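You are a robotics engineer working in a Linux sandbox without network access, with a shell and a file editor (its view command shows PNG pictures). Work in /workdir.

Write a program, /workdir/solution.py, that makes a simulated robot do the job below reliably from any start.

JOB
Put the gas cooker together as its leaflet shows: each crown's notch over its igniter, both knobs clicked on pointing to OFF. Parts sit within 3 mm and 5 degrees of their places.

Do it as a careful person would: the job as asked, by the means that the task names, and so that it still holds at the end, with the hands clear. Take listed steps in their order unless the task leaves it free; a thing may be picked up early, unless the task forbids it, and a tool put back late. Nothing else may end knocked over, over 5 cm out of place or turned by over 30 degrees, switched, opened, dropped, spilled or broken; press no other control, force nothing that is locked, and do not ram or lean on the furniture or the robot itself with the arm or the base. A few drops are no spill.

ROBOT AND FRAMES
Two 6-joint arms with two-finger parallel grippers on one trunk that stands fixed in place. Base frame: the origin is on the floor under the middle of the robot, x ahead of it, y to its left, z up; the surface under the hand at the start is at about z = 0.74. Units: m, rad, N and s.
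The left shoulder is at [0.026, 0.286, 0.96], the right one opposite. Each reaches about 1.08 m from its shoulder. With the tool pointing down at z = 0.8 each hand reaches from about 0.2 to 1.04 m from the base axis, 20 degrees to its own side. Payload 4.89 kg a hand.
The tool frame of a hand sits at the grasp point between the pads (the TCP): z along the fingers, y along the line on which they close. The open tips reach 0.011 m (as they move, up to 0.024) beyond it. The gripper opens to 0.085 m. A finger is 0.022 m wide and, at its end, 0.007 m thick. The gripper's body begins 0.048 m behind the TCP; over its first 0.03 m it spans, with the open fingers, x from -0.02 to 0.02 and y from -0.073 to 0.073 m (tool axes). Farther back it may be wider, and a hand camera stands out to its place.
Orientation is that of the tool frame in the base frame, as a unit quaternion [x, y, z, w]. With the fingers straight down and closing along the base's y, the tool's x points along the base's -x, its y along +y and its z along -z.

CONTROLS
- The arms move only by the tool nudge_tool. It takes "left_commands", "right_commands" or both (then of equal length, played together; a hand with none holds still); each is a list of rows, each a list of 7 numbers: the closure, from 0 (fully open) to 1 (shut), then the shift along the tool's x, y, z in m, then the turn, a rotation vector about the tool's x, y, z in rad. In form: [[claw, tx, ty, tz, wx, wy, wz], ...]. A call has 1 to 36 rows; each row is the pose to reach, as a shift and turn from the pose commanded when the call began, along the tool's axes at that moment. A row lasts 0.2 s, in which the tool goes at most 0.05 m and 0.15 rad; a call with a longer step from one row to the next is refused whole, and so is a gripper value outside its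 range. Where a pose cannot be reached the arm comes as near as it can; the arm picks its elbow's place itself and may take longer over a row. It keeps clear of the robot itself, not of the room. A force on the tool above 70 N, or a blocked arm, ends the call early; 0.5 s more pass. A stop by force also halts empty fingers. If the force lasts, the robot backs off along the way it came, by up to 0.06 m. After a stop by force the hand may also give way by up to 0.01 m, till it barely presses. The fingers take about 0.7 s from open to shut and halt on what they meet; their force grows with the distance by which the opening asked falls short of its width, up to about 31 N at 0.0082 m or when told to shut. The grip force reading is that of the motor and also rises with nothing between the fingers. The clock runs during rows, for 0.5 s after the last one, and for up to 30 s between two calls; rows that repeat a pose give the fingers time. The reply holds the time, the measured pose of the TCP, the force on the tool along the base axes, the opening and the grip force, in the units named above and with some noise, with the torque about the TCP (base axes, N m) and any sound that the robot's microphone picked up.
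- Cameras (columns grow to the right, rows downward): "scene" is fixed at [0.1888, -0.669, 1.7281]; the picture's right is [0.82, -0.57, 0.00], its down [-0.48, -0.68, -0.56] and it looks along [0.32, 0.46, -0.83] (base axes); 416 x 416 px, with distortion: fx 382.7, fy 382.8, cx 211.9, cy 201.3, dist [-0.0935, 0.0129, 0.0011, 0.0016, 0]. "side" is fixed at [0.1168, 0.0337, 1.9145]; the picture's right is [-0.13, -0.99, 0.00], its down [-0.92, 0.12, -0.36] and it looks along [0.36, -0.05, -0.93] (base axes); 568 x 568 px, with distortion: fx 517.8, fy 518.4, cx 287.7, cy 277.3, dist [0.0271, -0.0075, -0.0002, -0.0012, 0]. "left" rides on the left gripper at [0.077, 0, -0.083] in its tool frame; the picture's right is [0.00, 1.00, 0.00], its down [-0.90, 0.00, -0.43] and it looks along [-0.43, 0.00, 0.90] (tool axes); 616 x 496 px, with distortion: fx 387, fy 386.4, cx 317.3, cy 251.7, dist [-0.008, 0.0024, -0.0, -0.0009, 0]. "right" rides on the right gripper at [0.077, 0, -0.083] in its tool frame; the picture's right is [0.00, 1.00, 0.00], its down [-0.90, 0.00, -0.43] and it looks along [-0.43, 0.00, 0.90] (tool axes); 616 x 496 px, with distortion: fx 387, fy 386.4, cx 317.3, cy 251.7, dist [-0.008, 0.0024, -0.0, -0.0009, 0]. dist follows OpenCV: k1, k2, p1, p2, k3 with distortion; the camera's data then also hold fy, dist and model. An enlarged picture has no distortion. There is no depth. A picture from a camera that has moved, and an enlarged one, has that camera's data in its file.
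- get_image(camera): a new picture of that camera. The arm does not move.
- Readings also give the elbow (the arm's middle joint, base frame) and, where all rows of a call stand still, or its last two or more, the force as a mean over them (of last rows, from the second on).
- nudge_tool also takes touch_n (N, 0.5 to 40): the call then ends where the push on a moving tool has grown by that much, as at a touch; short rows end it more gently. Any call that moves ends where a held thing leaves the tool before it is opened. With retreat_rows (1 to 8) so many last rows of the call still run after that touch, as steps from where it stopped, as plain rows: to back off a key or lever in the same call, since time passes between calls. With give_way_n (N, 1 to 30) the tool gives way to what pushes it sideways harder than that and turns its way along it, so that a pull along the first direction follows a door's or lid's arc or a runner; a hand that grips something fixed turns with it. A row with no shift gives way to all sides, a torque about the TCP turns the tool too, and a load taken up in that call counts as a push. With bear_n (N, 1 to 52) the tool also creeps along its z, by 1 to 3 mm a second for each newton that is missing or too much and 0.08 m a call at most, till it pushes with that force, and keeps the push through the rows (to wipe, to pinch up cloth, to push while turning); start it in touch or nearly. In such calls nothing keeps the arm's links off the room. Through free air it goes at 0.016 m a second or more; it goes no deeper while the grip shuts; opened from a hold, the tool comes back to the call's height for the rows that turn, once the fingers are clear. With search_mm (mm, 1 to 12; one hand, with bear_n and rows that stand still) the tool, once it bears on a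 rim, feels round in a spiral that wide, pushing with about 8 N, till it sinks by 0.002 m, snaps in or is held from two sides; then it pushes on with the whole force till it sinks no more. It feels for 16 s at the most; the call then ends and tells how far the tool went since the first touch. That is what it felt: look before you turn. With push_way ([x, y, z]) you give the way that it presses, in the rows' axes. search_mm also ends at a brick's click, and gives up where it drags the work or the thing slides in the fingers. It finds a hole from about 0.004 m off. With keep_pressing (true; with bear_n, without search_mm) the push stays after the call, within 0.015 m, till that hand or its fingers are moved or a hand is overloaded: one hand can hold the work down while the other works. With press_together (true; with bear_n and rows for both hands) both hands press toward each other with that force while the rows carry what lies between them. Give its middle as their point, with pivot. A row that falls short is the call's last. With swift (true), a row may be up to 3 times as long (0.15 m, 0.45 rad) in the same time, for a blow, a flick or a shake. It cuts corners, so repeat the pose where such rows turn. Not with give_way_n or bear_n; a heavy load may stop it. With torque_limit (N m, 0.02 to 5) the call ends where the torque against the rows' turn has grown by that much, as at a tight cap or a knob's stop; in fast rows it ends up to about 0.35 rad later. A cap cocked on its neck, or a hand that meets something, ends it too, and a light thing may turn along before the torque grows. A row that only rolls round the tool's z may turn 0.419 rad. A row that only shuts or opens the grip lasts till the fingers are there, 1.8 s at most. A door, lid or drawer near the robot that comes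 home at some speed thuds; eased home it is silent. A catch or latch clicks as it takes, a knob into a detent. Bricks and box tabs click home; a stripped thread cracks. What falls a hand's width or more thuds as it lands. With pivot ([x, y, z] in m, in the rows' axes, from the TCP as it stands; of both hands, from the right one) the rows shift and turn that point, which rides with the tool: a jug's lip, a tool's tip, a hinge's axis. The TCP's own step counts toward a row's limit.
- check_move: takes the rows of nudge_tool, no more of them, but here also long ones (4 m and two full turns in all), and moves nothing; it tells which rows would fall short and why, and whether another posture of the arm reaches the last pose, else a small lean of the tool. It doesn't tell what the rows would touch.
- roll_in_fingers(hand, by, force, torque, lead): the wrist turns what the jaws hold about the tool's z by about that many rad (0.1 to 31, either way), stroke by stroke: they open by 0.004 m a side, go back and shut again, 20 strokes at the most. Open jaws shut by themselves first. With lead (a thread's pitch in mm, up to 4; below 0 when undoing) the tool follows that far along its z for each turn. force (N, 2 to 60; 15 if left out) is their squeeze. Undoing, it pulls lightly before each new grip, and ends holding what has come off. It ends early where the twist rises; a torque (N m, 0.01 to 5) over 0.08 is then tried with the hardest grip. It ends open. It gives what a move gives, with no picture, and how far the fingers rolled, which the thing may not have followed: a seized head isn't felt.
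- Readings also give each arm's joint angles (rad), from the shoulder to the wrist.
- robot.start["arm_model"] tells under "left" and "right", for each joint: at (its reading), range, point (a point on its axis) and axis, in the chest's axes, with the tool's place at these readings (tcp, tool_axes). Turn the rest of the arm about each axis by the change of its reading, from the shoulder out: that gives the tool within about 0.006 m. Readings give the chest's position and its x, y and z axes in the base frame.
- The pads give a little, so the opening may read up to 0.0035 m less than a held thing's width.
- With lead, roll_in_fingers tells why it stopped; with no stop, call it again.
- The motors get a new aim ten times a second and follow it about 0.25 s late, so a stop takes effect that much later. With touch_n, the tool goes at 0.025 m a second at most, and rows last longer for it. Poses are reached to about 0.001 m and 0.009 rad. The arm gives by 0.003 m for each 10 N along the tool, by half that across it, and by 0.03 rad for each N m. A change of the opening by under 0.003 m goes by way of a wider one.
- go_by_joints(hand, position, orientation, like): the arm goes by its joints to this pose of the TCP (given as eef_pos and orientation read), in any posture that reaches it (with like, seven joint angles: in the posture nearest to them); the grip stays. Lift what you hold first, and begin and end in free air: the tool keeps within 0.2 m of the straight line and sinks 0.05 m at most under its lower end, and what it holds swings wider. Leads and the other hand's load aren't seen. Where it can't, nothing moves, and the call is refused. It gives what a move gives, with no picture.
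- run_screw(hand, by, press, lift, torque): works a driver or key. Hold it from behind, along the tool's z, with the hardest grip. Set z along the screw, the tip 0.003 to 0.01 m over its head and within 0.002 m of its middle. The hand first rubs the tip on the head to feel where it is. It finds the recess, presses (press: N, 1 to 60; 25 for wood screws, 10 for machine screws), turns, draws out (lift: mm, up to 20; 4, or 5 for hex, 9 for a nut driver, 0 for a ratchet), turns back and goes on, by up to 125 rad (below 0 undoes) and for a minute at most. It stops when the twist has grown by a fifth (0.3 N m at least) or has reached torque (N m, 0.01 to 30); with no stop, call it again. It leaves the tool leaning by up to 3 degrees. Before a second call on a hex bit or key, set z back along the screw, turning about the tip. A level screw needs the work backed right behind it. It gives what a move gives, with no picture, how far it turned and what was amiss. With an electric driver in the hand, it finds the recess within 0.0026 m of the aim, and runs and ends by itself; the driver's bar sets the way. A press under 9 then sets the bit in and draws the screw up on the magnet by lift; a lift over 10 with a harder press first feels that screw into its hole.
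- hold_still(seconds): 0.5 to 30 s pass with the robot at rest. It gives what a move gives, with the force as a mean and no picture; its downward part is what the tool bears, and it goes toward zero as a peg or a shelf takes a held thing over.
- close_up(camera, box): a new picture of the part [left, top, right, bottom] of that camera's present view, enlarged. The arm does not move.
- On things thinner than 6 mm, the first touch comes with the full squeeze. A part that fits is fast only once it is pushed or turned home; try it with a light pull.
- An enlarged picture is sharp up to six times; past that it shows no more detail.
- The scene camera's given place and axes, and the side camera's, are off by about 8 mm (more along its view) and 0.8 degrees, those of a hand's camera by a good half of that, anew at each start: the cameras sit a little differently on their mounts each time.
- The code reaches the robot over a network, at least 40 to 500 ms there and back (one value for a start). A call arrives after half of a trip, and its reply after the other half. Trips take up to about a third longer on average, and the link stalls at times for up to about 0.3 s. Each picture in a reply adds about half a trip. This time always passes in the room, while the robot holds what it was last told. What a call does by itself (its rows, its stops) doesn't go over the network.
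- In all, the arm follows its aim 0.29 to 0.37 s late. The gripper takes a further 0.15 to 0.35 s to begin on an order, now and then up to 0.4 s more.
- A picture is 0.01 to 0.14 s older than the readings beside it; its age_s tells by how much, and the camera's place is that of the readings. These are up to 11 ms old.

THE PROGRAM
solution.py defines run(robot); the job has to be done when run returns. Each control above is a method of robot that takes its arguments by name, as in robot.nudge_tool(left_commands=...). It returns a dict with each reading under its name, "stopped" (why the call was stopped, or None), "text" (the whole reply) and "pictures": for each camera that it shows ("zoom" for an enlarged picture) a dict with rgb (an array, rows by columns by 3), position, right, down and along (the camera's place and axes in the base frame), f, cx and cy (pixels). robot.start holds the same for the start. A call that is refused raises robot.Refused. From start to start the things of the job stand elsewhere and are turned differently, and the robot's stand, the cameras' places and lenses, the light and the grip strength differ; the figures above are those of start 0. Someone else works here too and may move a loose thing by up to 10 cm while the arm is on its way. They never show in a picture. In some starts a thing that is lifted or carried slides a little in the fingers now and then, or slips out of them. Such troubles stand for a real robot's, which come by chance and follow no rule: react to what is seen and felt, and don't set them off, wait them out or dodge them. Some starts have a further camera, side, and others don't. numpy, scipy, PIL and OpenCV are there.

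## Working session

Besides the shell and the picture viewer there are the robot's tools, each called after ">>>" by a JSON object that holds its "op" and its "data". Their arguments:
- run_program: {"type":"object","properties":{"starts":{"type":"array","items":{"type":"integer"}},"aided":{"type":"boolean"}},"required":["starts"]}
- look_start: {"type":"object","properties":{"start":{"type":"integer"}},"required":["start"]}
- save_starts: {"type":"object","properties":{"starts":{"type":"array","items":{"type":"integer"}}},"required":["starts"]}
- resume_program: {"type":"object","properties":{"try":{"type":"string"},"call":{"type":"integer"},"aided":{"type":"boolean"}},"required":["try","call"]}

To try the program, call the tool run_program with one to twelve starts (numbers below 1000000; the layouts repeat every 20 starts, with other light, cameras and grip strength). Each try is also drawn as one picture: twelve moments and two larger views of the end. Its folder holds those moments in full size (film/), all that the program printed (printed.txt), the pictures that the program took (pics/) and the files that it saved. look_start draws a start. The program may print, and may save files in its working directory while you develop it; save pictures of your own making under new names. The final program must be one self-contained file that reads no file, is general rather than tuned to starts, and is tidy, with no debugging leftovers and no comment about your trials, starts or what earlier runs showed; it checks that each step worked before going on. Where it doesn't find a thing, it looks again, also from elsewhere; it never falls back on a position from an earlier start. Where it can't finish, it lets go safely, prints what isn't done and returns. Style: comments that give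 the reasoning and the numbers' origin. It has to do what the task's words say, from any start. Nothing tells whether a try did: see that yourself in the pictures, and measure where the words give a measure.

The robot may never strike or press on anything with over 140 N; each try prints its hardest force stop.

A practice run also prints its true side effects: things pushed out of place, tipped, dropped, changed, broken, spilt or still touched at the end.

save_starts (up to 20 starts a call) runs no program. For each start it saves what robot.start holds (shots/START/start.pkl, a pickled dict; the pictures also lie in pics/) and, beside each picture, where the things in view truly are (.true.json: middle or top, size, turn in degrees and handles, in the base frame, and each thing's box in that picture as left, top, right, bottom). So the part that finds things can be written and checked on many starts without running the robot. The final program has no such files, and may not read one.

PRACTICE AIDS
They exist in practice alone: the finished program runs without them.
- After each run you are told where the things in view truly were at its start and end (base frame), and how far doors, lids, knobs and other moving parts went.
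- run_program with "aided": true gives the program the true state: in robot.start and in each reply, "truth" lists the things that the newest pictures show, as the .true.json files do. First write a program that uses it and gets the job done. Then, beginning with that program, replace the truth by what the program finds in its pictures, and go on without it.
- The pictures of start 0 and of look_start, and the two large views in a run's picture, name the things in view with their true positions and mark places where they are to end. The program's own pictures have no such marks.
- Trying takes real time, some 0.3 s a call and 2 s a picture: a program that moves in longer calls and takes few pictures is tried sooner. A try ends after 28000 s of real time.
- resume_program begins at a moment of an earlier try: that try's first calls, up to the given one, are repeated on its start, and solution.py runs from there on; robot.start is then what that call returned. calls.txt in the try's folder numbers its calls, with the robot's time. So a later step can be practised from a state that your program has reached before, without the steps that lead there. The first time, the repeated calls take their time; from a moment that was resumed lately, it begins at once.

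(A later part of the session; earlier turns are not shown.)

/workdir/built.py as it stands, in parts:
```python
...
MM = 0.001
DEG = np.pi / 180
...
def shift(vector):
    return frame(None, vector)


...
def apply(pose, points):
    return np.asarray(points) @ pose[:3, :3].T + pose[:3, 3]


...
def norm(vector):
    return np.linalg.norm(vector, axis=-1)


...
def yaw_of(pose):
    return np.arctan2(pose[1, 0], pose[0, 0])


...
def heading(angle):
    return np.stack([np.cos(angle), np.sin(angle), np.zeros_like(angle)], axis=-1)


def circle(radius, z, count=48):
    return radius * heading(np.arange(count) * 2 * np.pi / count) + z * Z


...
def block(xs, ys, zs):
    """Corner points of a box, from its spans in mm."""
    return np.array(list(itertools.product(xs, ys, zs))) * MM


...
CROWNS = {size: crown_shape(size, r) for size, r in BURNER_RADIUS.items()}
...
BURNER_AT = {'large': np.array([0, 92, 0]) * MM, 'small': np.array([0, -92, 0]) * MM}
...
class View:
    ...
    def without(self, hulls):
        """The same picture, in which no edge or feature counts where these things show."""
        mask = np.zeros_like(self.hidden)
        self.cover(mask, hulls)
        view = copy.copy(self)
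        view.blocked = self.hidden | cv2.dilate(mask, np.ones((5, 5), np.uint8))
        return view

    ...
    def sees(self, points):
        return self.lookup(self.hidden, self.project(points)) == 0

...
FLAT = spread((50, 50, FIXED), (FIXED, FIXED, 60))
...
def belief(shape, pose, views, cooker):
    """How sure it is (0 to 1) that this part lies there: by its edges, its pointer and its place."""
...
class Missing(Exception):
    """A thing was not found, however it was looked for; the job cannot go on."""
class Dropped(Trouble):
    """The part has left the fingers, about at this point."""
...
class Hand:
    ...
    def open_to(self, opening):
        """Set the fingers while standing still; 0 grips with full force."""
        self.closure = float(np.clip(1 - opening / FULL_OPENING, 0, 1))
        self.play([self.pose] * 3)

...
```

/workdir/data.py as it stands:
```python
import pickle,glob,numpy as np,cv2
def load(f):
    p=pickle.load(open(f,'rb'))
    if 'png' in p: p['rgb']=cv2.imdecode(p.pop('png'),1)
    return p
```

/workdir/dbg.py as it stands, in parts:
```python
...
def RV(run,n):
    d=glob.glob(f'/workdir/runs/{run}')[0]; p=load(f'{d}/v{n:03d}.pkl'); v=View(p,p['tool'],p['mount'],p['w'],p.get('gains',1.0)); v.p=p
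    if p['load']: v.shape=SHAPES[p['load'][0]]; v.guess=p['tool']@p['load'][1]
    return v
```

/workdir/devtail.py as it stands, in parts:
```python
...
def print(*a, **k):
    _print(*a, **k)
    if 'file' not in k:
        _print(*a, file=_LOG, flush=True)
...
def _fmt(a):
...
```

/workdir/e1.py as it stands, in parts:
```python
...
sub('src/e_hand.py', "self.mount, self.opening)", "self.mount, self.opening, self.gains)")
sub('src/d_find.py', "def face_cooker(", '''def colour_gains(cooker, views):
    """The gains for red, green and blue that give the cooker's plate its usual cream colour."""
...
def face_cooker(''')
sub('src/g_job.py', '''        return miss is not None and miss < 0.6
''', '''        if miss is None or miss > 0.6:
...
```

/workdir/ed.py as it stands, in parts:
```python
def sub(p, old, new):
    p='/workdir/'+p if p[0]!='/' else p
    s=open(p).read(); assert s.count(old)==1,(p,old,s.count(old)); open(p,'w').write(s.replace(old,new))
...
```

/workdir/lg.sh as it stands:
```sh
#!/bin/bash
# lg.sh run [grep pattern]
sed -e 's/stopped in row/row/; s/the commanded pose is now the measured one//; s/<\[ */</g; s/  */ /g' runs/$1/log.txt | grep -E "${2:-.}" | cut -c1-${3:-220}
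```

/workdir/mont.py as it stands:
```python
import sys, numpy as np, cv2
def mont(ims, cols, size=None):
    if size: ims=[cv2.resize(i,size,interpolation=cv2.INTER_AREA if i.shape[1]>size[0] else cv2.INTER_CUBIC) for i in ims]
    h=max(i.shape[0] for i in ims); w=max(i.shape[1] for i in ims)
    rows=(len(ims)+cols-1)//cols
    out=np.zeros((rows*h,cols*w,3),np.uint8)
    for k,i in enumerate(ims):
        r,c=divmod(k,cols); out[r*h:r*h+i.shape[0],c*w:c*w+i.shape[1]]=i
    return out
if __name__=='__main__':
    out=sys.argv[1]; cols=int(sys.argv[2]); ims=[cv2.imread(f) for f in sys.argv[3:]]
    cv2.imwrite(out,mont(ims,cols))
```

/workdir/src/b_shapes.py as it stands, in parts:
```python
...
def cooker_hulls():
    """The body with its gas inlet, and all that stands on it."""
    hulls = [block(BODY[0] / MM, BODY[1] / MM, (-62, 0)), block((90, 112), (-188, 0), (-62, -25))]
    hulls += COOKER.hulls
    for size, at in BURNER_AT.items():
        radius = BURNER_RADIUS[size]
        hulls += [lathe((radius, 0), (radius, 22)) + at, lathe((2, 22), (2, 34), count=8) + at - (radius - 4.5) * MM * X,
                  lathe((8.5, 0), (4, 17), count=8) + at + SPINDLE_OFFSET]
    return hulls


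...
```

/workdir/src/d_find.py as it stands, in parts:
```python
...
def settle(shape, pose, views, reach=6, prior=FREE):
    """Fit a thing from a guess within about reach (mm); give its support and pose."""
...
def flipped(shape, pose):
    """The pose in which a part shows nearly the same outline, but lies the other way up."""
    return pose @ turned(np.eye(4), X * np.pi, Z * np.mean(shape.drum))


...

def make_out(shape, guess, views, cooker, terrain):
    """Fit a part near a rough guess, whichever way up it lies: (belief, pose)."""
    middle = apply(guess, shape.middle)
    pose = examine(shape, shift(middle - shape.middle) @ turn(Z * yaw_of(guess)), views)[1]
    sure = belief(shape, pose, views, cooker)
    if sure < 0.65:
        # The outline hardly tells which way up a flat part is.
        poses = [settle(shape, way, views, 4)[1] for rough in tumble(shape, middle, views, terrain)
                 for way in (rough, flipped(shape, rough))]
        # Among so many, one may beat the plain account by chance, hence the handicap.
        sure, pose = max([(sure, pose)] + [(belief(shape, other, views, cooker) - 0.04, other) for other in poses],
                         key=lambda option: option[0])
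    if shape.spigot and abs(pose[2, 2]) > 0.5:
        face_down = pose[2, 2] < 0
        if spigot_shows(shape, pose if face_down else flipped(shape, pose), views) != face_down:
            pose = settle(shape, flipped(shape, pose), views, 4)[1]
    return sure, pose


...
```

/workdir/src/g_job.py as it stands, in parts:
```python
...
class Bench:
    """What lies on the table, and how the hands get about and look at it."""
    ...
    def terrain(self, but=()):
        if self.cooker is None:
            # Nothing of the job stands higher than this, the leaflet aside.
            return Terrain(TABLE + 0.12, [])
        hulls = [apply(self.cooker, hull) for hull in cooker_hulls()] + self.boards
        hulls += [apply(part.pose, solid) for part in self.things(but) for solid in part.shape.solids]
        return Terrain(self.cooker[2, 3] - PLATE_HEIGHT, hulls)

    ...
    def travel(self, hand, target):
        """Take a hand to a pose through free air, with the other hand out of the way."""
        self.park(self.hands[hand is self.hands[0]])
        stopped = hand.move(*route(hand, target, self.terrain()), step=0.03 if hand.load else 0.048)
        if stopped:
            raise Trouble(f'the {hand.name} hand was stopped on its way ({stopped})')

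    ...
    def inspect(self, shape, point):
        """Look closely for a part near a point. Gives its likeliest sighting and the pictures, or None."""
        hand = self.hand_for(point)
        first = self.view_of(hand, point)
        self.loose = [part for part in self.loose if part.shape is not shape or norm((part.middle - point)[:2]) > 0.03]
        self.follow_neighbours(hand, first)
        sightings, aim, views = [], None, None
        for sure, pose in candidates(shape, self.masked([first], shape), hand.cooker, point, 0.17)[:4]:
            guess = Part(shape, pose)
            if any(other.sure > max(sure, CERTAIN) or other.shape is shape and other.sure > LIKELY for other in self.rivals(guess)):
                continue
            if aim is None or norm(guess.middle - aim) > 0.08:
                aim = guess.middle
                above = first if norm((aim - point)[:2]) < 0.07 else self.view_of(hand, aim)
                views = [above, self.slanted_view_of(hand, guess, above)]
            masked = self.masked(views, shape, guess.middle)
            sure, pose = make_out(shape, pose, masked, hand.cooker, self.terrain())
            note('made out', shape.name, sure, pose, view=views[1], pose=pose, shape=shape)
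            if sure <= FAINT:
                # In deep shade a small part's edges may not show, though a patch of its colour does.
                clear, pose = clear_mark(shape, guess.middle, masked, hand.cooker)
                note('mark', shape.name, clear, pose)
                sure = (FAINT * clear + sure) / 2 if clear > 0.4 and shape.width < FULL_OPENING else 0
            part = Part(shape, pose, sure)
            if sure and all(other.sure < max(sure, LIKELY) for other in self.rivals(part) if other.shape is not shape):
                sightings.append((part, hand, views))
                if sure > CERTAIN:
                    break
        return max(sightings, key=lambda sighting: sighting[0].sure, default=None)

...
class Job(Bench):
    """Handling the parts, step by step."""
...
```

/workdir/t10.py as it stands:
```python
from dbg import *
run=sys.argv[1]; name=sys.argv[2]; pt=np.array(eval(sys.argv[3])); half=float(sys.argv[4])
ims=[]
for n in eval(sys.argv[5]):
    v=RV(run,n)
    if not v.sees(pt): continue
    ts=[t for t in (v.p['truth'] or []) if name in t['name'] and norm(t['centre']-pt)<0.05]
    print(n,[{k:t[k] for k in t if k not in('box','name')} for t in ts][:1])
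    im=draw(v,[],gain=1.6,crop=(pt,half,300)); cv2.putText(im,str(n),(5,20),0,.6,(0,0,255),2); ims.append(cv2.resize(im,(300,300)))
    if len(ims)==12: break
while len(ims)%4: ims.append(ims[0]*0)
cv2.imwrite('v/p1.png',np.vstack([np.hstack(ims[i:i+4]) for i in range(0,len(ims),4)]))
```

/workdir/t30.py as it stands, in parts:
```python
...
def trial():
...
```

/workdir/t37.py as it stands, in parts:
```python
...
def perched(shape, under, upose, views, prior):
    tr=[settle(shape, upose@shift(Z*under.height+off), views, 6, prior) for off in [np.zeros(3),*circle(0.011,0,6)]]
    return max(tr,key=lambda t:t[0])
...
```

```bash
cd /workdir; ./lg.sh 027_start318 '' 190 | awk '/DROP knob/{f=1} f' | grep -v "mark \|sockets" | head -50
```

```text
DROP knob 17 21 <504.3 -61.7 830.7] tilt 0.4 yaw -0.3>
Trouble: the knob slipped out of the fingers.
 [348 p113] call right None {'heard': 'thud'} <504.3 -62. 860.9] tilt 179.6 yaw -120.3> [0.5, -0.3, 0.1] 
 [355 p116] made out knob 0.25 <605. -12.1 819.5] tilt 90.5 yaw -144.9> | vs truth [ 108.2 -145.1 1.4] tilt 90.5/0 yaw -144.9
 [355 p116] made out knob 0.325 <598.7 -20.6 821.1] tilt 100.3 yaw -139.9> | vs truth [ 103.6 -151.8 0.6] tilt 100.3/0 yaw -139.9
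 [355 p116] made out knob 0.373 <608.4 -88. 831.1] tilt 132.7 yaw 160.8> | vs truth [ 109.8 -202.2 3.8] tilt 132.7/0 yaw 160.8
 [359 p118] made out knob 0.246 <374.9 -43.5 762.7] tilt 118.4 yaw -89.9> | vs truth [-142.2 -165.5 -61.9] tilt 118.4/0 yaw -89.9
 [365 p121] made out knob 0.292 <596.2 -21.7 818.2] tilt 81.2 yaw -147.5> | vs truth [ 98.9 -154.9 2.3] tilt 81.2/0 yaw -147.5
 [365 p121] made out knob 0.286 <608.2 -11.2 819.3] tilt 93.4 yaw -158.2> | vs truth [ 110.3 -144.9 0.5] tilt 93.4/0 yaw -158.2
 [365 p121] made out knob 0.345 <605. -73.9 844. ] tilt 146.9 yaw -122.2> | vs truth [ 104.6 -201.9 14.5] tilt 146.9/0 yaw -122.2
 [365 p121] made out knob 0.452 <602.9 -90. 831.3] tilt 114.6 yaw 124.6> | vs truth [ 106.2 -202.7 7.6] tilt 114.6/0 yaw 124.6
 [370 p123] made out knob 0.275 <657.4 158.4 816.6] tilt 67.4 yaw -48.9> | vs truth [143.8 27.1 3.9] tilt 67.4/0 yaw -48.9
 [370 p123] made out knob 0.184 <707.6 216.3 766.7] tilt 98.7 yaw -179.6> | vs truth [203.3 107.9 -53.4] tilt 98.7/0 yaw -179.6
 [374 p125] made out knob 0.281 <590.6 236.6 763.2] tilt 102.8 yaw 34.1> | vs truth [ 86.3 101.2 -57.9] tilt 102.8/0 yaw 34.1
 [374 p125] made out knob 0.271 <614.6 237.5 763.9] tilt 102.9 yaw 33.7> | vs truth [110.2 102.1 -57.2] tilt 102.9/0 yaw 33.7
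 [380 p128] made out knob 0.373 <647.9 177.3 844.7] tilt 81.9 yaw -16.8> | vs truth [137.6 42.7 28.6] tilt 81.9/0 yaw -16.8
 [380 p128] made out knob 0.3 <647.2 178.6 850.4] tilt 87.4 yaw -20.7> | vs truth [137.3 43.8 33. ] tilt 87.4/0 yaw -20.7
 [380 p128] made out knob 0.213 <597.4 224.6 767.9] tilt 85.8 yaw 161.3> | vs truth [ 92.3 116.4 -49.1] tilt 85.8/0 yaw 161.3
 [382 p129] made out knob 0.251 <711.5 241.9 761.4] tilt 104.8 yaw -42.6> | vs truth [206.9 106.6 -60.1] tilt 104.8/0 yaw -42.6
 [395 p135] survey knob 0.37@888,134 0.34@651,-27 0.33@903,-71 0.33@666,149 0.32@652,163 
 [402 p138] made out knob 0.0375 <892.4 24.4 740. ] tilt 90.9 yaw 88.7> | vs truth [401.1 -98.8 -78.2] tilt 90.9/0 yaw 88.7
 [404 p139] made out knob 0.203 <932.1 182.7 759.7] tilt 99.8 yaw -150.3> | vs truth [430.5 47.5 -60.7] tilt 99.8/0 yaw -150.3
 [409 p141] made out knob 0.292 <638.2 -20.9 848.6] tilt 80.9 yaw -26.7> | vs truth [ 127.3 -155.1 32.7] tilt 80.9/0 yaw -26.7
 [413 p143] made out knob 0.268 <655.4 80.9 836.3] tilt 94.4 yaw -166.2> | vs truth [143. -29.5 17.2] tilt 94.4/0 yaw -166.2
 [417 p145] made out knob 0.279 <604.1 -72.8 846.6] tilt 142.3 yaw 131.4> | vs truth [ 94.5 -201.8 17.7] tilt 142.3/0 yaw 131.4
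 [422 p147] made out knob 0.338 <649.4 176.3 848.5] tilt 87.2 yaw -22.6> | vs truth [138.7 41.9 31.2] tilt 87.2/0 yaw -22.6
 [422 p147] made out knob 0.233 <655.9 150.6 863. ] tilt 165.3 yaw 56.5> | vs truth [150.4 32. 31.7] tilt 165.3/0 yaw 56.5
 [426 p149] made out knob 0.277 <594.5 88.9 816.5] tilt 71.9 yaw -169.8> | vs truth [ 98.7 -23.8 2.8] tilt 71.9/0 yaw -169.8
 [430 p151] made out knob 0.383 <649.3 176.1 841.4] tilt 78.6 yaw -22.2> | vs truth [138.8 41.8 26.1] tilt 78.6/0 yaw -22.2
 [430 p151] made out knob 0.273 <654.5 151.7 866.5] tilt 169.5 yaw 46.1> | vs truth [152. 29.8 34.9] tilt 169.5/0 yaw 46.1
 [434 p153] made out knob 0.361 <589.7 92.7 819.7] tilt 73.3 yaw 173.1> | vs truth [ 95.1 -21.3 5.6] tilt 73.3/0 yaw 173.1
 [439 p155] made out knob 0.309 <883.6 -55.3 777.8] tilt 78.8 yaw 175.0> | vs truth [ 373.9 -189.9 -37.5] tilt 78.8/0 yaw 175.0
 [443 p157] made out knob 0.386 <892.3 34.2 757.9] tilt 83.4 yaw 117.7> | vs truth [400.6 -90.8 -58.6] tilt 83.4/0 yaw 117.7
 [443 p157] grip knob right inf True <602.9 -90. 831.3] tilt 114.6 yaw 124.6> None 
The grid is in the way.
 [447 p159] made out grid 0.823 <628.2 -62.4 802.2] tilt 0.0 yaw -0.2> | vs truth [ 0.2 0.6 -0.4] tilt 0.0/0 yaw -0.2
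 [447 p159] grip grid right 0.512 False <628.2 -62.4 802.2] tilt 0.0 yaw -0.2> <676.2 -62.5 870.6] tilt 180.0 yaw 179.8> 
 [449 p160] closer grid 0.833 0.637 <628.4 -62.3 801.8] tilt 0.2 yaw -0.1> 
 [450 p160] down [ 0. -0.8 0.6] 0.0958 None [0.3, -0.2, 0.5] 
 [451 p160] gripped 0.0061 0.0055 [ 0. -0.7 0.5] 
 [452 p160] lay down grid 0.81 <685.7 -289.9 747.9] tilt 0.0 yaw 0.0> 
 [454 p160] set down grid <686.7 -288.3 746.8] tilt 0.1 yaw -0.2> <734.7 -288.4 814.7] tilt 179.9 yaw 179.8> TOUCH 
 [462 p163] made out knob 0.263 <602.2 82.9 813.7] tilt 74.9 yaw 28.1> | vs truth [104.2 -27.9 -0.7] tilt 74.9/0 yaw 28.1
 [464 p164] made out knob 0.236 <638.1 -8.3 822.8] tilt 108.9 yaw 168.0> | vs truth [ 130.9 -143.1 0.4] tilt 108.9/0 yaw 168.0
 [464 p164] made out knob 0.218 <630.4 -6.5 822.8] tilt 104.7 yaw 157.0> | vs truth [ 125.7 -141.8 1.3] tilt 104.7/0 yaw 157.0
 [486 p174] survey knob 0.35@947,59 0.35@619,167 0.35@645,169 0.34@637,-36 0.34@587,97 
 [490 p176] made out knob 0.29 <644.8 -12.2 825.9] tilt 117.9 yaw -18.1> | vs truth [ 135.6 -145.6 1.4] tilt 117.9/0 yaw -18.1
 [490 p176] made out knob 0.329 <637.8 -7.9 824.5] tilt 108.9 yaw 177.2> | vs truth [ 131. -142.8 2. ] tilt 108.9/0 yaw 177.2
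 [494 p178] made out knob 0.432 <599.6 83.7 823.8] tilt 101.5 yaw -77.6> | vs truth [102.5 -27.4 3.1] tilt 101.5/0 yaw -77.6
 [501 p181] made out knob 0.372 <607.1 166.4 821. ] tilt 79.4 yaw 27.1> | vs truth [108.2 32.3 5.5] tilt 79.4/0 yaw 27.1
```

```bash
cd /workdir; cp -r src src_v4; cat ed.py; python3 - <<'EOF'
from ed import *
sub('src/b_shapes.py', "block((90, 112), (-188, 0), (-62, -25))]", "block((90, 113), (-107, -93), (-62, -19))]")
sub('src/d_find.py', '''def make_out(shape, guess, views, cooker, terrain):
    """Fit a part near a rough guess, whichever way up it lies: (belief, pose)."""
''', '''def perched(shape, top, views):
    """The likeliest pose of a part that lies level on the top of another."""
    guesses = [shift(top + offset) for offset in (0, *circle(11 * MM, 0, 6))]
    return max((settle(shape, guess, views, 6, FLAT) for guess in guesses), key=lambda trial: trial[0])[1]


def make_out(shape, guess, views, cooker, terrain, tops):
    """Fit a part near a rough guess, whichever way up it lies: (belief, pose).

    tops: the middles of faces of its own colour, on which too little of it would show for a free search.
    """
''')
sub('src/d_find.py', '''                 for way in (rough, flipped(shape, rough))]
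''', '''                 for way in (rough, flipped(shape, rough))]
        poses += [perched(shape, top, views) for top in tops if norm((top - middle)[:2]) < 0.07]
''')
sub('src/g_job.py', '''        sightings, aim, views = [], None, None
''', '''        tops = [apply(part.pose, Z * part.shape.height) for part in self.fitted if part.shape.spigot and part.shape.cue == shape.cue]
        sightings, aim, views = [], None, None
''')
sub('src/g_job.py', "make_out(shape, pose, masked, hand.cooker, self.terrain())", "make_out(shape, pose, masked, hand.cooker, self.terrain(), tops)")
EOF
grep -n "make_out" t*.py | head; cat > dev_perch.py <<'EOF'


# ---- stress: let go of the small crown, the small cap and one knob just over the large burner ----
_P = {'rng': None, 'done': set()}
_place1 = Job.place
def _perch_place(self, hand, step):
    if _P['rng'] is None:
        _P['rng'] = np.random.default_rng(int(hand.robot.start['pictures']['left']['rgb'].sum()) % 2 ** 31)
    rng, (shape, held) = _P['rng'], hand.load
    if step.size == 'small' and shape.kind in ('crown', 'cap', 'knob') and shape not in _P['done']:
        _P['done'].add(shape)
        under = [p for p in self.fitted if p.size == 'large' and p.shape.kind == ('crown' if shape.kind == 'crown' else 'cap')]
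        if under:
            top = apply(under[0].pose, Z * under[0].shape.height)
            off = heading(rng.uniform(0, 7)) * rng.uniform(0, 0.016 if shape.kind != 'knob' else 0.008)
            now = hand.pose @ held
            self.travel(hand, shift(top + off + Z * 0.022 - now[:3, 3]) @ hand.pose)
            print('DROP', shape.name, _fmt(off), file=_LOG)
            point = apply(hand.pose @ held, shape.middle) + heading(rng.uniform(0, 7)) * 0.03
            hand.load = None
            hand.open_to(min(hand.opening + 0.016, 0.085))
            raise Dropped(shape, point)
    return _place1(self, hand, step)
Job.place = _perch_place
_find1 = Bench.find
def _perch_find(self, shape, lead, near):
    if self.surveys > 5:
        raise Missing('too many surveys (development limit)')
    return _find1(self, shape, lead, near)
Bench.find = _perch_find
EOF
./mk.sh dev_perch.py
```

```text
def sub(p, old, new):
    p='/workdir/'+p if p[0]!='/' else p
    s=open(p).read(); assert s.count(old)==1,(p,old,s.count(old)); open(p,'w').write(s.replace(old,new))
def between(p, a, b, new):
    p='/workdir/'+p; s=open(p).read(); i=s.index(a); j=s.index(b,i); open(p,'w').write(s[:i]+new+s[j:])
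t14.py:18:        m,p=make_out(s,cs[j][1],vs,c['cooker'],terr(c)); e=norm(apply(p,s.middle)-c['c'])*1000
t15.py:9:        m,q=make_out(s,p,vs,c['cooker'],terr(c)); out+=' junk %.2f@%.0f'%(m,norm(apply(q,s.middle)-c['c'])*1000)
t15.py:12:        m,q=make_out(o,shift(c['c']-o.middle),vs,c['cooker'],terr(c)); out+=f' as {o.name} {m:.2f}'
t16.py:17:    m,p=make_out(s,shift(c['c']-s.middle),j.masked(cviews(c)[:2],s,c['c']),c['cooker'],j.terrain())
t27.py:15:    m2,p2=make_out(KNOB,shift(c-KNOB.middle),vs,j.cooker,j.terrain())
t27.py:16:    print(run,n,t['tilt'],'oracle %.2f'%m,'belief %.2f'%belief(KNOB,p,vs,j.cooker),np.round([agreement(KNOB,p,v) for v in vs],2).tolist(),'err %.1f'%(norm(apply(p,KNOB.middle)-c)*1000),'%.0f'%(tilt_of(p)/DEG),'| make_out %.2f err %.1f %.0f'%(m2,norm(apply(p2,KNOB.middle)-c)*1000,tilt_of(p2)/DEG),flush=True)
t28.py:10:    m2,p2=make_out(KNOB,shift(g-KNOB.middle),vs,j.cooker,j.terrain())
2099 solution.py
```

>>> {"op": "run_program", "data": {"starts": [320,321,322,323,327,333], "aided": true}}

```text
start 320: the program ran to its end; ended at 512 s after 246 calls; force stops 0; side effects: none; picture: runs/028_start320/film.png
truly, at the start (base frame, m): cooker body middle [0.504, -0.07, 0.788], turned -90.0 degrees; large drip pan middle [0.413, -0.479, 0.756], turned -56.0 degrees; large burner crown middle [0.501, -0.349, 0.76], turned 137.0 degrees; large cooker ring cap middle [0.595, -0.348, 0.756], turned -21.0 degrees; square cooker grid middle [0.645, -0.504, 0.772], turned 78.0 degrees; small drip pan middle [0.382, 0.323, 0.756], turned -170.0 degrees; small burner crown middle [0.519, 0.18, 0.76], turned -26.0 degrees; small cooker ring cap middle [0.691, 0.208, 0.756], turned 80.0 degrees; square cooker grid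 middle [0.643, 0.395, 0.772], turned 156.0 degrees; gas knob middle [0.677, 0.04, 0.754], turned -94.0 degrees; gas knob middle [0.392, 0.201, 0.762], turned -20.0 degrees; parts board middle [0.503, -0.421, 0.744], turned -93.0 degrees; parts board middle [0.528, 0.276, 0.744], turned -88.0 degrees; gas cooker leaflet middle [0.833, -0.061, 0.873], turned -87.0 degrees
truly, at the end (base frame, m): cooker body middle [0.504, -0.07, 0.788], turned -90.0 degrees; large drip pan middle [0.529, 0.022, 0.81], turned 4.0 degrees; large burner crown middle [0.528, 0.022, 0.826], turned 180.0 degrees; large cooker ring cap middle [0.595, -0.348, 0.756], turned -21.0 degrees; square cooker grid middle [0.645, -0.504, 0.772], turned 78.0 degrees; small drip pan middle [0.527, -0.162, 0.81], turned 143.0 degrees; small burner crown middle [0.526, 0.022, 0.84], turned -38.0 degrees; small cooker ring cap middle [0.691, 0.208, 0.756], turned 80.0 degrees; square cooker grid middle [0.643, 0.395, 0.772], turned 156.0 degrees; gas knob middle [0.677, 0.04, 0.754], turned -94.0 degrees; gas knob middle [0.392, 0.201, 0.762], turned -20.0 degrees; parts board middle [0.503, -0.421, 0.744], turned -93.0 degrees; parts board middle [0.528, 0.276, 0.744], turned -88.0 degrees
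Trouble: the small crown slipped out of the fingers.
Stopped: the small crown was not found.
Not done: small crown, large cap, small cap, grid of the large burner, grid of the small burner, knob of the large burner, knob of the small burner.

start 321: the program ran to its end; ended at 585 s after 236 calls; force stops 0; side effects: none; picture: runs/028_start321/film.png
truly, at the start (base frame, m): cooker body middle [0.554, 0.03, 0.788], turned -90.0 degrees; large drip pan middle [0.44, -0.425, 0.756], turned -70.0 degrees; large burner crown middle [0.448, -0.238, 0.76], turned -146.0 degrees; large cooker ring cap middle [0.564, -0.249, 0.756], turned -105.0 degrees; square cooker grid middle [0.611, -0.404, 0.772], turned 83.0 degrees; small drip pan middle [0.401, 0.503, 0.756], turned 90.0 degrees; small burner crown middle [0.533, 0.459, 0.76], turned 2.0 degrees; small cooker ring cap middle [0.393, 0.332, 0.756], turned 38.0 degrees; square cooker grid middle [0.679, 0.464, 0.772], turned -99.0 degrees; gas knob middle [0.731, -0.118, 0.754], turned 78.0 degrees; gas knob middle [0.653, 0.313, 0.762], turned -92.0 degrees; parts board middle [0.556, -0.325, 0.744], turned -91.0 degrees; parts board middle [0.55, 0.399, 0.744], turned -88.0 degrees; gas cooker leaflet middle [0.885, 0.014, 0.873], turned -91.0 degrees
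truly, at the end (base frame, m): cooker body middle [0.554, 0.03, 0.788], turned -90.0 degrees; large drip pan middle [0.579, 0.121, 0.81], turned -26.0 degrees; large burner crown middle [0.578, 0.122, 0.826], turned -180.0 degrees; large cooker ring cap middle [0.564, -0.249, 0.756], turned -105.0 degrees; square cooker grid middle [0.611, -0.404, 0.772], turned 83.0 degrees; small drip pan middle [0.578, -0.062, 0.81], turned 61.0 degrees; small burner crown middle [0.577, 0.124, 0.84], turned 1.0 degrees; small cooker ring cap middle [0.393, 0.332, 0.756], turned 38.0 degrees; square cooker grid middle [0.679, 0.464, 0.772], turned -99.0 degrees; gas knob middle [0.731, -0.118, 0.754], turned 78.0 degrees; gas knob middle [0.653, 0.313, 0.762], turned -92.0 degrees; parts board middle [0.556, -0.325, 0.744], turned -91.0 degrees; parts board middle [0.55, 0.399, 0.744], turned -88.0 degrees
Trouble: the small crown slipped out of the fingers.
Stopped: the small crown was not found.
Not done: small crown, large cap, small cap, grid of the large burner, grid of the small burner, knob of the large burner, knob of the small burner.

start 322: the program ran to its end; ended at 512 s after 234 calls; force stops 0; side effects: none; picture: runs/028_start322/film.png
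truly, at the start (base frame, m): cooker body middle [0.653, -0.036, 0.788], turned 5.0 degrees; large drip pan middle [0.508, -0.463, 0.756], turned 150.0 degrees; large burner crown middle [0.743, -0.365, 0.76], turned -99.0 degrees; large cooker ring cap middle [0.639, -0.317, 0.756], turned -90.0 degrees; square cooker grid middle [0.768, -0.515, 0.772], turned 72.0 degrees; small drip pan middle [0.608, 0.399, 0.755], turned -74.0 degrees; small burner crown middle [0.519, 0.2, 0.76], turned -64.0 degrees; small cooker ring cap middle [0.603, 0.205, 0.756], turned -13.0 degrees; square cooker grid middle [0.819, 0.318, 0.772], turned 94.0 degrees; gas knob middle [0.596, -0.231, 0.754], turned 147.0 degrees; gas knob middle [0.697, 0.275, 0.762], turned -100.0 degrees; parts board middle [0.654, -0.402, 0.744], turned -90.0 degrees; parts board middle [0.654, 0.262, 0.744], turned -90.0 degrees
truly, at the end (base frame, m): cooker body middle [0.653, -0.036, 0.788], turned 5.0 degrees; large drip pan middle [0.56, -0.021, 0.81], turned -174.0 degrees; large burner crown middle [0.559, -0.021, 0.826], turned -85.0 degrees; large cooker ring cap middle [0.639, -0.317, 0.756], turned -90.0 degrees; square cooker grid middle [0.768, -0.515, 0.772], turned 72.0 degrees; small drip pan middle [0.742, -0.003, 0.81], turned -99.0 degrees; small burner crown middle [0.558, -0.023, 0.84], turned -60.0 degrees; small cooker ring cap middle [0.603, 0.205, 0.756], turned -13.0 degrees; square cooker grid middle [0.819, 0.318, 0.772], turned 94.0 degrees; gas knob middle [0.596, -0.231, 0.754], turned 147.0 degrees; gas knob middle [0.697, 0.275, 0.762], turned -100.0 degrees; parts board middle [0.654, -0.402, 0.744], turned -90.0 degrees; parts board middle [0.654, 0.262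, 0.744], turned -90.0 degrees
Trouble: the small crown slipped out of the fingers.
Stopped: the small crown was not found.
Not done: small crown, large cap, small cap, grid of the large burner, grid of the small burner, knob of the large burner, knob of the small burner.

start 323: the program ran to its end; ended at 456 s after 224 calls; force stops 0; side effects: none; picture: runs/028_start323/film.png
truly, at the start (base frame, m): cooker body middle [0.654, -0.02, 0.788], turned -90.0 degrees; large drip pan middle [0.534, -0.485, 0.756], turned -79.0 degrees; large burner crown middle [0.544, -0.267, 0.76], turned -145.0 degrees; large cooker ring cap middle [0.639, -0.267, 0.756], turned -90.0 degrees; square cooker grid middle [0.749, -0.432, 0.772], turned 93.0 degrees; small drip pan middle [0.541, 0.395, 0.756], turned 98.0 degrees; small burner crown middle [0.532, 0.243, 0.76], turned -6.0 degrees; small cooker ring cap middle [0.656, 0.265, 0.756], turned -75.0 degrees; square cooker grid middle [0.714, 0.45, 0.772], turned 112.0 degrees; gas knob middle [0.72, -0.289, 0.762], turned 78.0 degrees; gas knob middle [0.907, 0.317, 0.754], turned -166.0 degrees; parts board middle [0.654, -0.352, 0.744], turned -90.0 degrees; parts board middle [0.673, 0.335, 0.744], turned -87.0 degrees
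truly, at the end (base frame, m): cooker body middle [0.654, -0.02, 0.788], turned -90.0 degrees; large drip pan middle [0.678, 0.071, 0.81], turned -33.0 degrees; large burner crown middle [0.678, 0.072, 0.826], turned -180.0 degrees; large cooker ring cap middle [0.639, -0.267, 0.756], turned -90.0 degrees; square cooker grid middle [0.749, -0.432, 0.772], turned 93.0 degrees; small drip pan middle [0.678, -0.113, 0.81], turned -7.0 degrees; small burner crown middle [0.679, 0.074, 0.84], turned -9.0 degrees; small cooker ring cap middle [0.656, 0.265, 0.756], turned -75.0 degrees; square cooker grid middle [0.714, 0.45, 0.772], turned 112.0 degrees; gas knob middle [0.72, -0.289, 0.762], turned 78.0 degrees; gas knob middle [0.907, 0.317, 0.754], turned -166.0 degrees; parts board middle [0.654, -0.352, 0.744], turned -90.0 degrees; parts board middle [0.673, 0.335, 0.744], turned -87.0 degrees
Trouble: the small crown slipped out of the fingers.
Stopped: the small crown was not found.
Not done: small crown, large cap, small cap, grid of the large burner, grid of the small burner, knob of the large burner, knob of the small burner.

start 327: the program ran to its end; ended at 454 s after 218 calls; force stops 0; side effects: none; picture: runs/028_start327/film.png
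truly, at the start (base frame, m): cooker body middle [0.508, 0.072, 0.788], turned -174.0 degrees; large drip pan middle [0.387, -0.393, 0.755], turned -77.0 degrees; large burner crown middle [0.36, -0.251, 0.76], turned 42.0 degrees; large cooker ring cap middle [0.536, -0.196, 0.756], turned 79.0 degrees; square cooker grid middle [0.573, -0.345, 0.772], turned 75.0 degrees; small drip pan middle [0.388, 0.521, 0.756], turned -104.0 degrees; small burner crown middle [0.454, 0.273, 0.752], turned -149.0 degrees; small cooker ring cap middle [0.533, 0.346, 0.756], turned -144.0 degrees; square cooker grid middle [0.548, 0.539, 0.772], turned 93.0 degrees; gas knob middle [0.645, -0.183, 0.762], turned -74.0 degrees; gas knob middle [0.673, 0.347, 0.762], turned -67.0 degrees; parts board middle [0.521, 0.417, 0.744], turned -87.0 degrees; parts board middle [0.504, -0.252, 0.744], turned -90.0 degrees; gas cooker leaflet middle [0.837, 0.099, 0.873], turned -91.0 degrees
truly, at the end (base frame, m): cooker body middle [0.508, 0.072, 0.788], turned -174.0 degrees; large drip pan middle [0.602, 0.057, 0.81], turned -40.0 degrees; large burner crown middle [0.602, 0.059, 0.826], turned 96.0 degrees; large cooker ring cap middle [0.536, -0.196, 0.756], turned 79.0 degrees; square cooker grid middle [0.573, -0.345, 0.772], turned 75.0 degrees; small drip pan middle [0.42, 0.038, 0.81], turned -173.0 degrees; small burner crown middle [0.601, 0.058, 0.84], turned -152.0 degrees; small cooker ring cap middle [0.533, 0.346, 0.756], turned -144.0 degrees; square cooker grid middle [0.548, 0.539, 0.772], turned 93.0 degrees; gas knob middle [0.645, -0.183, 0.762], turned -74.0 degrees; gas knob middle [0.673, 0.347, 0.762], turned -67.0 degrees; parts board middle [0.504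, -0.252, 0.744], turned -90.0 degrees; parts board middle [0.521, 0.417, 0.744], turned -87.0 degrees
Trouble: the small crown slipped out of the fingers.
Stopped: the small crown was not found.
Not done: small crown, large cap, small cap, grid of the large burner, grid of the small burner, knob of the large burner, knob of the small burner.

start 333: the program ran to its end; ended at 599 s after 245 calls; force stops 0; side effects: none; picture: runs/028_start333/film.png
truly, at the start (base frame, m): cooker body middle [0.504, -0.07, 0.788], turned -90.0 degrees; large drip pan middle [0.389, -0.487, 0.756], turned -123.0 degrees; large burner crown middle [0.327, -0.328, 0.756], turned -97.0 degrees; large cooker ring cap middle [0.489, -0.317, 0.756], turned -90.0 degrees; square cooker grid middle [0.639, -0.496, 0.772], turned -58.0 degrees; small drip pan middle [0.416, 0.393, 0.756], turned 113.0 degrees; small burner crown middle [0.301, -0.122, 0.752], turned -169.0 degrees; small cooker ring cap middle [0.538, 0.158, 0.756], turned 87.0 degrees; square cooker grid middle [0.594, 0.385, 0.772], turned 72.0 degrees; gas knob middle [0.569, -0.335, 0.762], turned 38.0 degrees; gas knob middle [0.692, 0.227, 0.762], turned -134.0 degrees; parts board middle [0.532, 0.265, 0.744], turned -91.0 degrees; parts board middle [0.504, -0.402, 0.744], turned -90.0 degrees; gas cooker leaflet middle [0.819, -0.104, 0.873], turned -95.0 degrees
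truly, at the end (base frame, m): cooker body middle [0.504, -0.07, 0.788], turned -90.0 degrees; large drip pan middle [0.529, 0.022, 0.81], turned -65.0 degrees; large burner crown middle [0.528, 0.022, 0.826], turned -180.0 degrees; large cooker ring cap middle [0.489, -0.317, 0.756], turned -90.0 degrees; square cooker grid middle [0.639, -0.496, 0.772], turned -58.0 degrees; small drip pan middle [0.529, -0.163, 0.81], turned 68.0 degrees; small burner crown middle [0.527, 0.021, 0.84], turned -169.0 degrees; small cooker ring cap middle [0.538, 0.158, 0.756], turned 87.0 degrees; square cooker grid middle [0.594, 0.385, 0.772], turned 72.0 degrees; gas knob middle [0.569, -0.335, 0.762], turned 38.0 degrees; gas knob middle [0.692, 0.227, 0.762], turned -134.0 degrees; parts board middle [0.504, -0.402, 0.744], turned -90.0 degrees; parts board middle [0.532, 0.265, 0.744], turned -91.0 degrees
Trouble: the small crown slipped out of the fingers.
Stopped: the small crown was not found.
Not done: small crown, large cap, small cap, grid of the large burner, grid of the small burner, knob of the large burner, knob of the small burner.
```

```bash
cd /workdir; grep -h DROP runs/028_*/log.txt; ./lg.sh 028_start321 '' 190 | awk '/DROP/{f=1} f' | grep -v "mark \|sockets" | head -14;  python3 t10.py 028_start321 "small burner crown" "[0.578,0.122,0.835]" 0.06 "range(32,70)" | cut -c1-200 | tail -1
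```

```text
DROP small crown [ 9.  -2.7  0. ]
DROP small crown [-2.2 -5.4  0. ]
DROP small crown [1.5 8.3 0. ]
DROP small crown [-8.9 -3.6  0. ]
DROP small crown [-1.3  0.7  0. ]
DROP small crown [1.5 0.2 0. ]
DROP small crown [-2.2 -5.4 0. ]
Trouble: the small crown slipped out of the fingers.
 [134 p45] survey small crown 
 [141 p48] made out small crown 0.0723 <664.4 -52.1 776. ] tilt 72.1 yaw -5.4> | vs truth [ 98.8 -176. -60.3] tilt 72.1/0 yaw -6.4
 [141 p48] made out small crown 0.0875 <658.3 -46. 829. ] tilt 92.3 yaw 71.3> | vs truth [ 93.3 -170. -11.4] tilt 92.3/0 yaw 70.3
 [141 p48] made out small crown 0.0862 <658.3 -46. 829.1] tilt 92.5 yaw -91.2> | vs truth [ 93.3 -170. -11.4] tilt 92.5/0 yaw -92.2
 [141 p48] made out small crown 0.042 <644. -37.9 810.3] tilt 0.0 yaw -7.7> | vs truth [ 67. -161.9 -17.7] tilt 0.0/0 yaw -8.7
 [146 p50] made out small crown 0.107 <695.5 -42. 780.5] tilt 79.8 yaw -90.8> | vs truth [ 106.7 -165.8 -57.3] tilt 79.8/0 yaw -91.8
 [146 p50] made out small crown 0.14 <662.1 -86.7 775.2] tilt 79.4 yaw 104.7> | vs truth [ 96.8 -211. -62.5] tilt 79.4/0 yaw 103.7
 [146 p50] made out small crown 0.143 <662.1 -52.5 791.9] tilt 99.3 yaw -94.4> | vs truth [ 97. -176.9 -50. ] tilt 99.3/0 yaw -95.4
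 [150 p52] made out small crown 0.105 <662.6 -49.9 792.3] tilt 98.8 yaw -88.6> | vs truth [ 97.4 -174.5 -49.5] tilt 98.8/0 yaw -89.6
 [150 p52] made out small crown 0.132 <662. -85.2 783.3] tilt 99.0 yaw 89.9> | vs truth [ 96.9 -209.9 -58.6] tilt 99.0/0 yaw 88.9
 [150 p52] made out small crown 0.123 <661.8 -67.2 807.3] tilt 80.6 yaw 107.4> | vs truth [ 96.7 -190.9 -30.7] tilt 80.6/0 yaw 106.4
 [154 p54] made out small crown 0.114 <696.7 -52.5 767.2] tilt 94.7 yaw -86.4> | vs truth [ 107.8 -177.9 -73.8] tilt 94.7/0 yaw -87.4
64 [{'centre': [0.577, 0.124, 0.84], 'size': [0.045, 0.045, 0.024], 'yaw': 1.0, 'tilt': 0, 'foot_top_z': [0.828, 0.852]}]
```

View /workdir/v/p1.png

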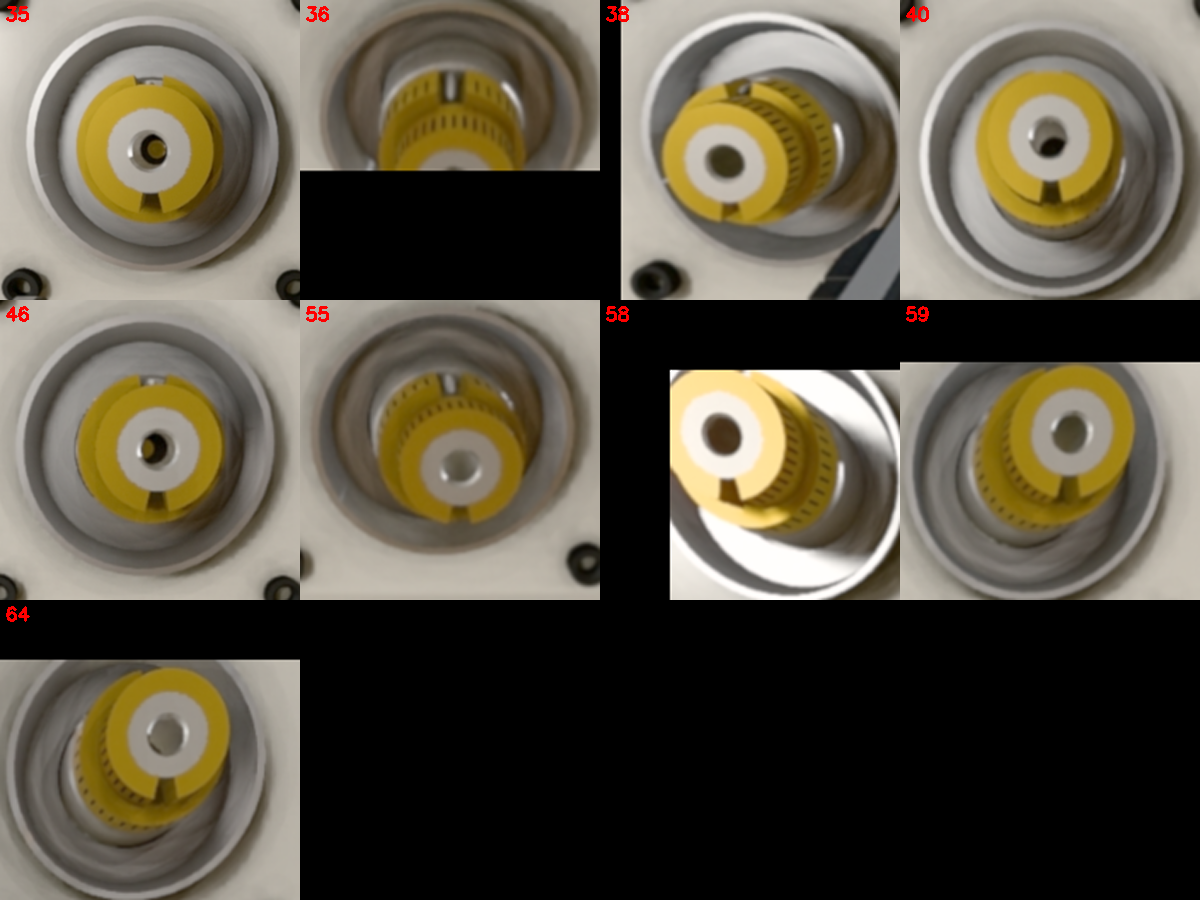

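```bash
cd /workdir; cat > t38.py <<'EOF'
from dbg import *
import re
S,L=CROWNS['small'],CROWNS['large']
def test(run,ns,tag):
    vs=[RV(run,n) for n in ns]; ck=vs[0].p['cooker']
    up=ck@shift(BURNER_AT['large']+Z*12*MM)
    top=apply(up,Z*L.height)
    out=[]
    for name,views in (('plain',vs),('masked',[v.without([apply(up,h) for h in L.hulls]) for v in vs])):
        gs=[shift(top+o) for o in (0,*circle(0.011,0,6),-Z*0.01)]
        m,p=max((settle(S,g,views,6,FLAT) for g in gs),key=lambda t:t[0])
        out.append('%s m %.2f b %.2f %s %.0f'%(name,m,belief(S,p,views,ck),(apply(p,S.middle)*1000).round(1),yaw_of(p)/DEG))
    t=[t for t in vs[0].p['truth'] or [] if t['name']=='small burner crown']
    print(tag,run,ns,' | '.join(out),t and (t[0]['centre'],t[0]['yaw']),flush=True)
for run in sorted(glob.glob('runs/028_start*')):
    name=os.path.basename(run)
    n0=int(re.search(r' p(\d+)\]',[l for l in open(run+'/log.txt') if 'check large crown' in l][0]).group(1))
    test(name,[n0],'NEG')
    ck=RV(name,n0).p['cooker']; c=apply(ck,BURNER_AT['large']+Z*0.04)
    ns=[n for n in range(n0+4,n0+36) if not RV(name,n).p['load'] and RV(name,n).sees(c+circle(0.03,0,8)).all() and norm(RV(name,n).eye-c)<0.31]
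    for pair in zip(ns[:3],ns[1:]): test(name,list(pair),'POS')
EOF
timeout 550 python3 t38.py
```

```text
NEG 028_start320 [30] plain m 0.25 b 0.13 [526.   22.8 839.9] -6 | masked m 0.20 b 0.13 [532.7  22.2 849.9] 154 ([0.519, 0.18, 0.76], -26.0)
POS 028_start320 [34, 41] plain m 0.63 b 0.63 [526.1  21.5 840.3] -39 | masked m 0.23 b 0.14 [527.5  21.6 850.3] 113 ([0.526, 0.022, 0.84], -38.0)
POS 028_start320 [41, 54] plain m 0.57 b 0.57 [526.2  21.6 840.3] -37 | masked m 0.25 b 0.14 [533.3  16.7 850.3] 125 ([0.526, 0.022, 0.84], -38.0)
POS 028_start320 [54, 55] plain m 0.51 b 0.51 [526.1  21.5 840.3] -40 | masked m 0.66 b 0.39 [526.3  22.1 840.3] -46 ([0.526, 0.022, 0.84], -38.0)
NEG 028_start321 [31] plain m 0.30 b 0.27 [570.3 125.  849.4] -174 | masked m 0.24 b 0.15 [566.7 114.5 849.4] 152 ([0.533, 0.459, 0.76], 2.0)
POS 028_start321 [35, 40] plain m 0.56 b 0.56 [577.7 123.4 840.7] 1 | masked m 0.19 b 0.11 [576.4 123.1 850.7] 6 ([0.577, 0.124, 0.84], 1.0)
POS 028_start321 [40, 46] plain m 0.62 b 0.62 [577.4 123.2 840.7] 1 | masked m 0.25 b 0.17 [576.8 129.7 850.7] -18 ([0.577, 0.124, 0.84], 1.0)
NEG 028_start322 [31] plain m 0.30 b 0.27 [557.5 -21.2 839.6] -96 | masked m 0.17 b 0.08 [548.  -30.  849.6] 0 ([0.519, 0.2, 0.76], -64.0)
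POS 028_start322 [35, 36] plain m 0.55 b 0.55 [557.9 -22.7 839.6] -60 | masked m 0.20 b 0.09 [560.2 -21.9 849.6] 2 ([0.558, -0.023, 0.84], -60.0)
POS 028_start322 [36, 60] plain m 0.60 b 0.60 [557.9 -22.8 839.6] -60 | masked m 0.23 b 0.10 [559.  -30.4 849.6] 104 ([0.558, -0.023, 0.84], -60.0)
POS 028_start322 [60, 65] plain m 0.58 b 0.58 [557.9 -22.8 839.6] -60 | masked m 0.24 b 0.13 [570.7 -23.3 849.6] 168 ([0.558, -0.023, 0.84], -60.0)
NEG 028_start323 [31] plain m 0.28 b 0.25 [670.1  74.3 850.3] -172 | masked m 0.27 b 0.17 [666.1  80.4 850.3] -157 ([0.532, 0.243, 0.76], -6.0)
POS 028_start323 [35, 40] plain m 0.59 b 0.59 [678.9  73.4 839.5] -8 | masked m 0.40 b 0.26 [673.6  72.5 849.5] -5 ([0.679, 0.074, 0.84], -9.0)
POS 028_start323 [40, 59] plain m 0.59 b 0.59 [679.   73.2 839.5] -8 | masked m 0.24 b 0.15 [674.9  75.6 849.5] -11 ([0.679, 0.074, 0.84], -9.0)
NEG 028_start327 [30] plain m 0.27 b 0.25 [592.7  57.1 850.7] 94 | masked m 0.18 b 0.10 [591.4  50.3 850.7] 105 ([0.454, 0.273, 0.752], -149.0)
POS 028_start327 [34, 35] plain m 0.55 b 0.55 [601.2  57.9 840.7] -153 | masked m 0.50 b 0.28 [601.3  58.  840.7] -157 ([0.601, 0.058, 0.84], -152.0)
POS 028_start327 [35, 48] plain m 0.63 b 0.63 [601.   57.9 840.7] -153 | masked m 0.50 b 0.28 [601.3  58.  840.7] -150 ([0.601, 0.058, 0.84], -152.0)
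POS 028_start327 [48, 59] plain m 0.63 b 0.63 [600.7  57.8 840.7] -152 | masked m 0.19 b 0.10 [604.7  46.6 850.7] 113 ([0.601, 0.058, 0.84], -152.0)
NEG 028_start333 [33] plain m 0.27 b 0.14 [526.1  21.3 840.1] -1 | masked m 0.20 b 0.10 [531.5  29.1 850.1] 7 ([0.301, -0.122, 0.752], -169.0)
POS 028_start333 [37, 42] plain m 0.61 b 0.61 [527.3  20.6 839.7] -169 | masked m 0.20 b 0.12 [526.8  28.3 849.7] -67 ([0.527, 0.021, 0.84], -169.0)
POS 028_start333 [42, 48] plain m 0.57 b 0.57 [527.2  20.6 839.7] -170 | masked m 0.27 b 0.13 [534.3  26.9 849.7] -124 ([0.527, 0.021, 0.84], -169.0)
POS 028_start333 [48, 60] plain m 0.60 b 0.60 [527.1  21.1 839.7] -169 | masked m 0.21 b 0.08 [526.9  31.1 849.7] -22 ([0.527, 0.021, 0.84], -169.0)
```

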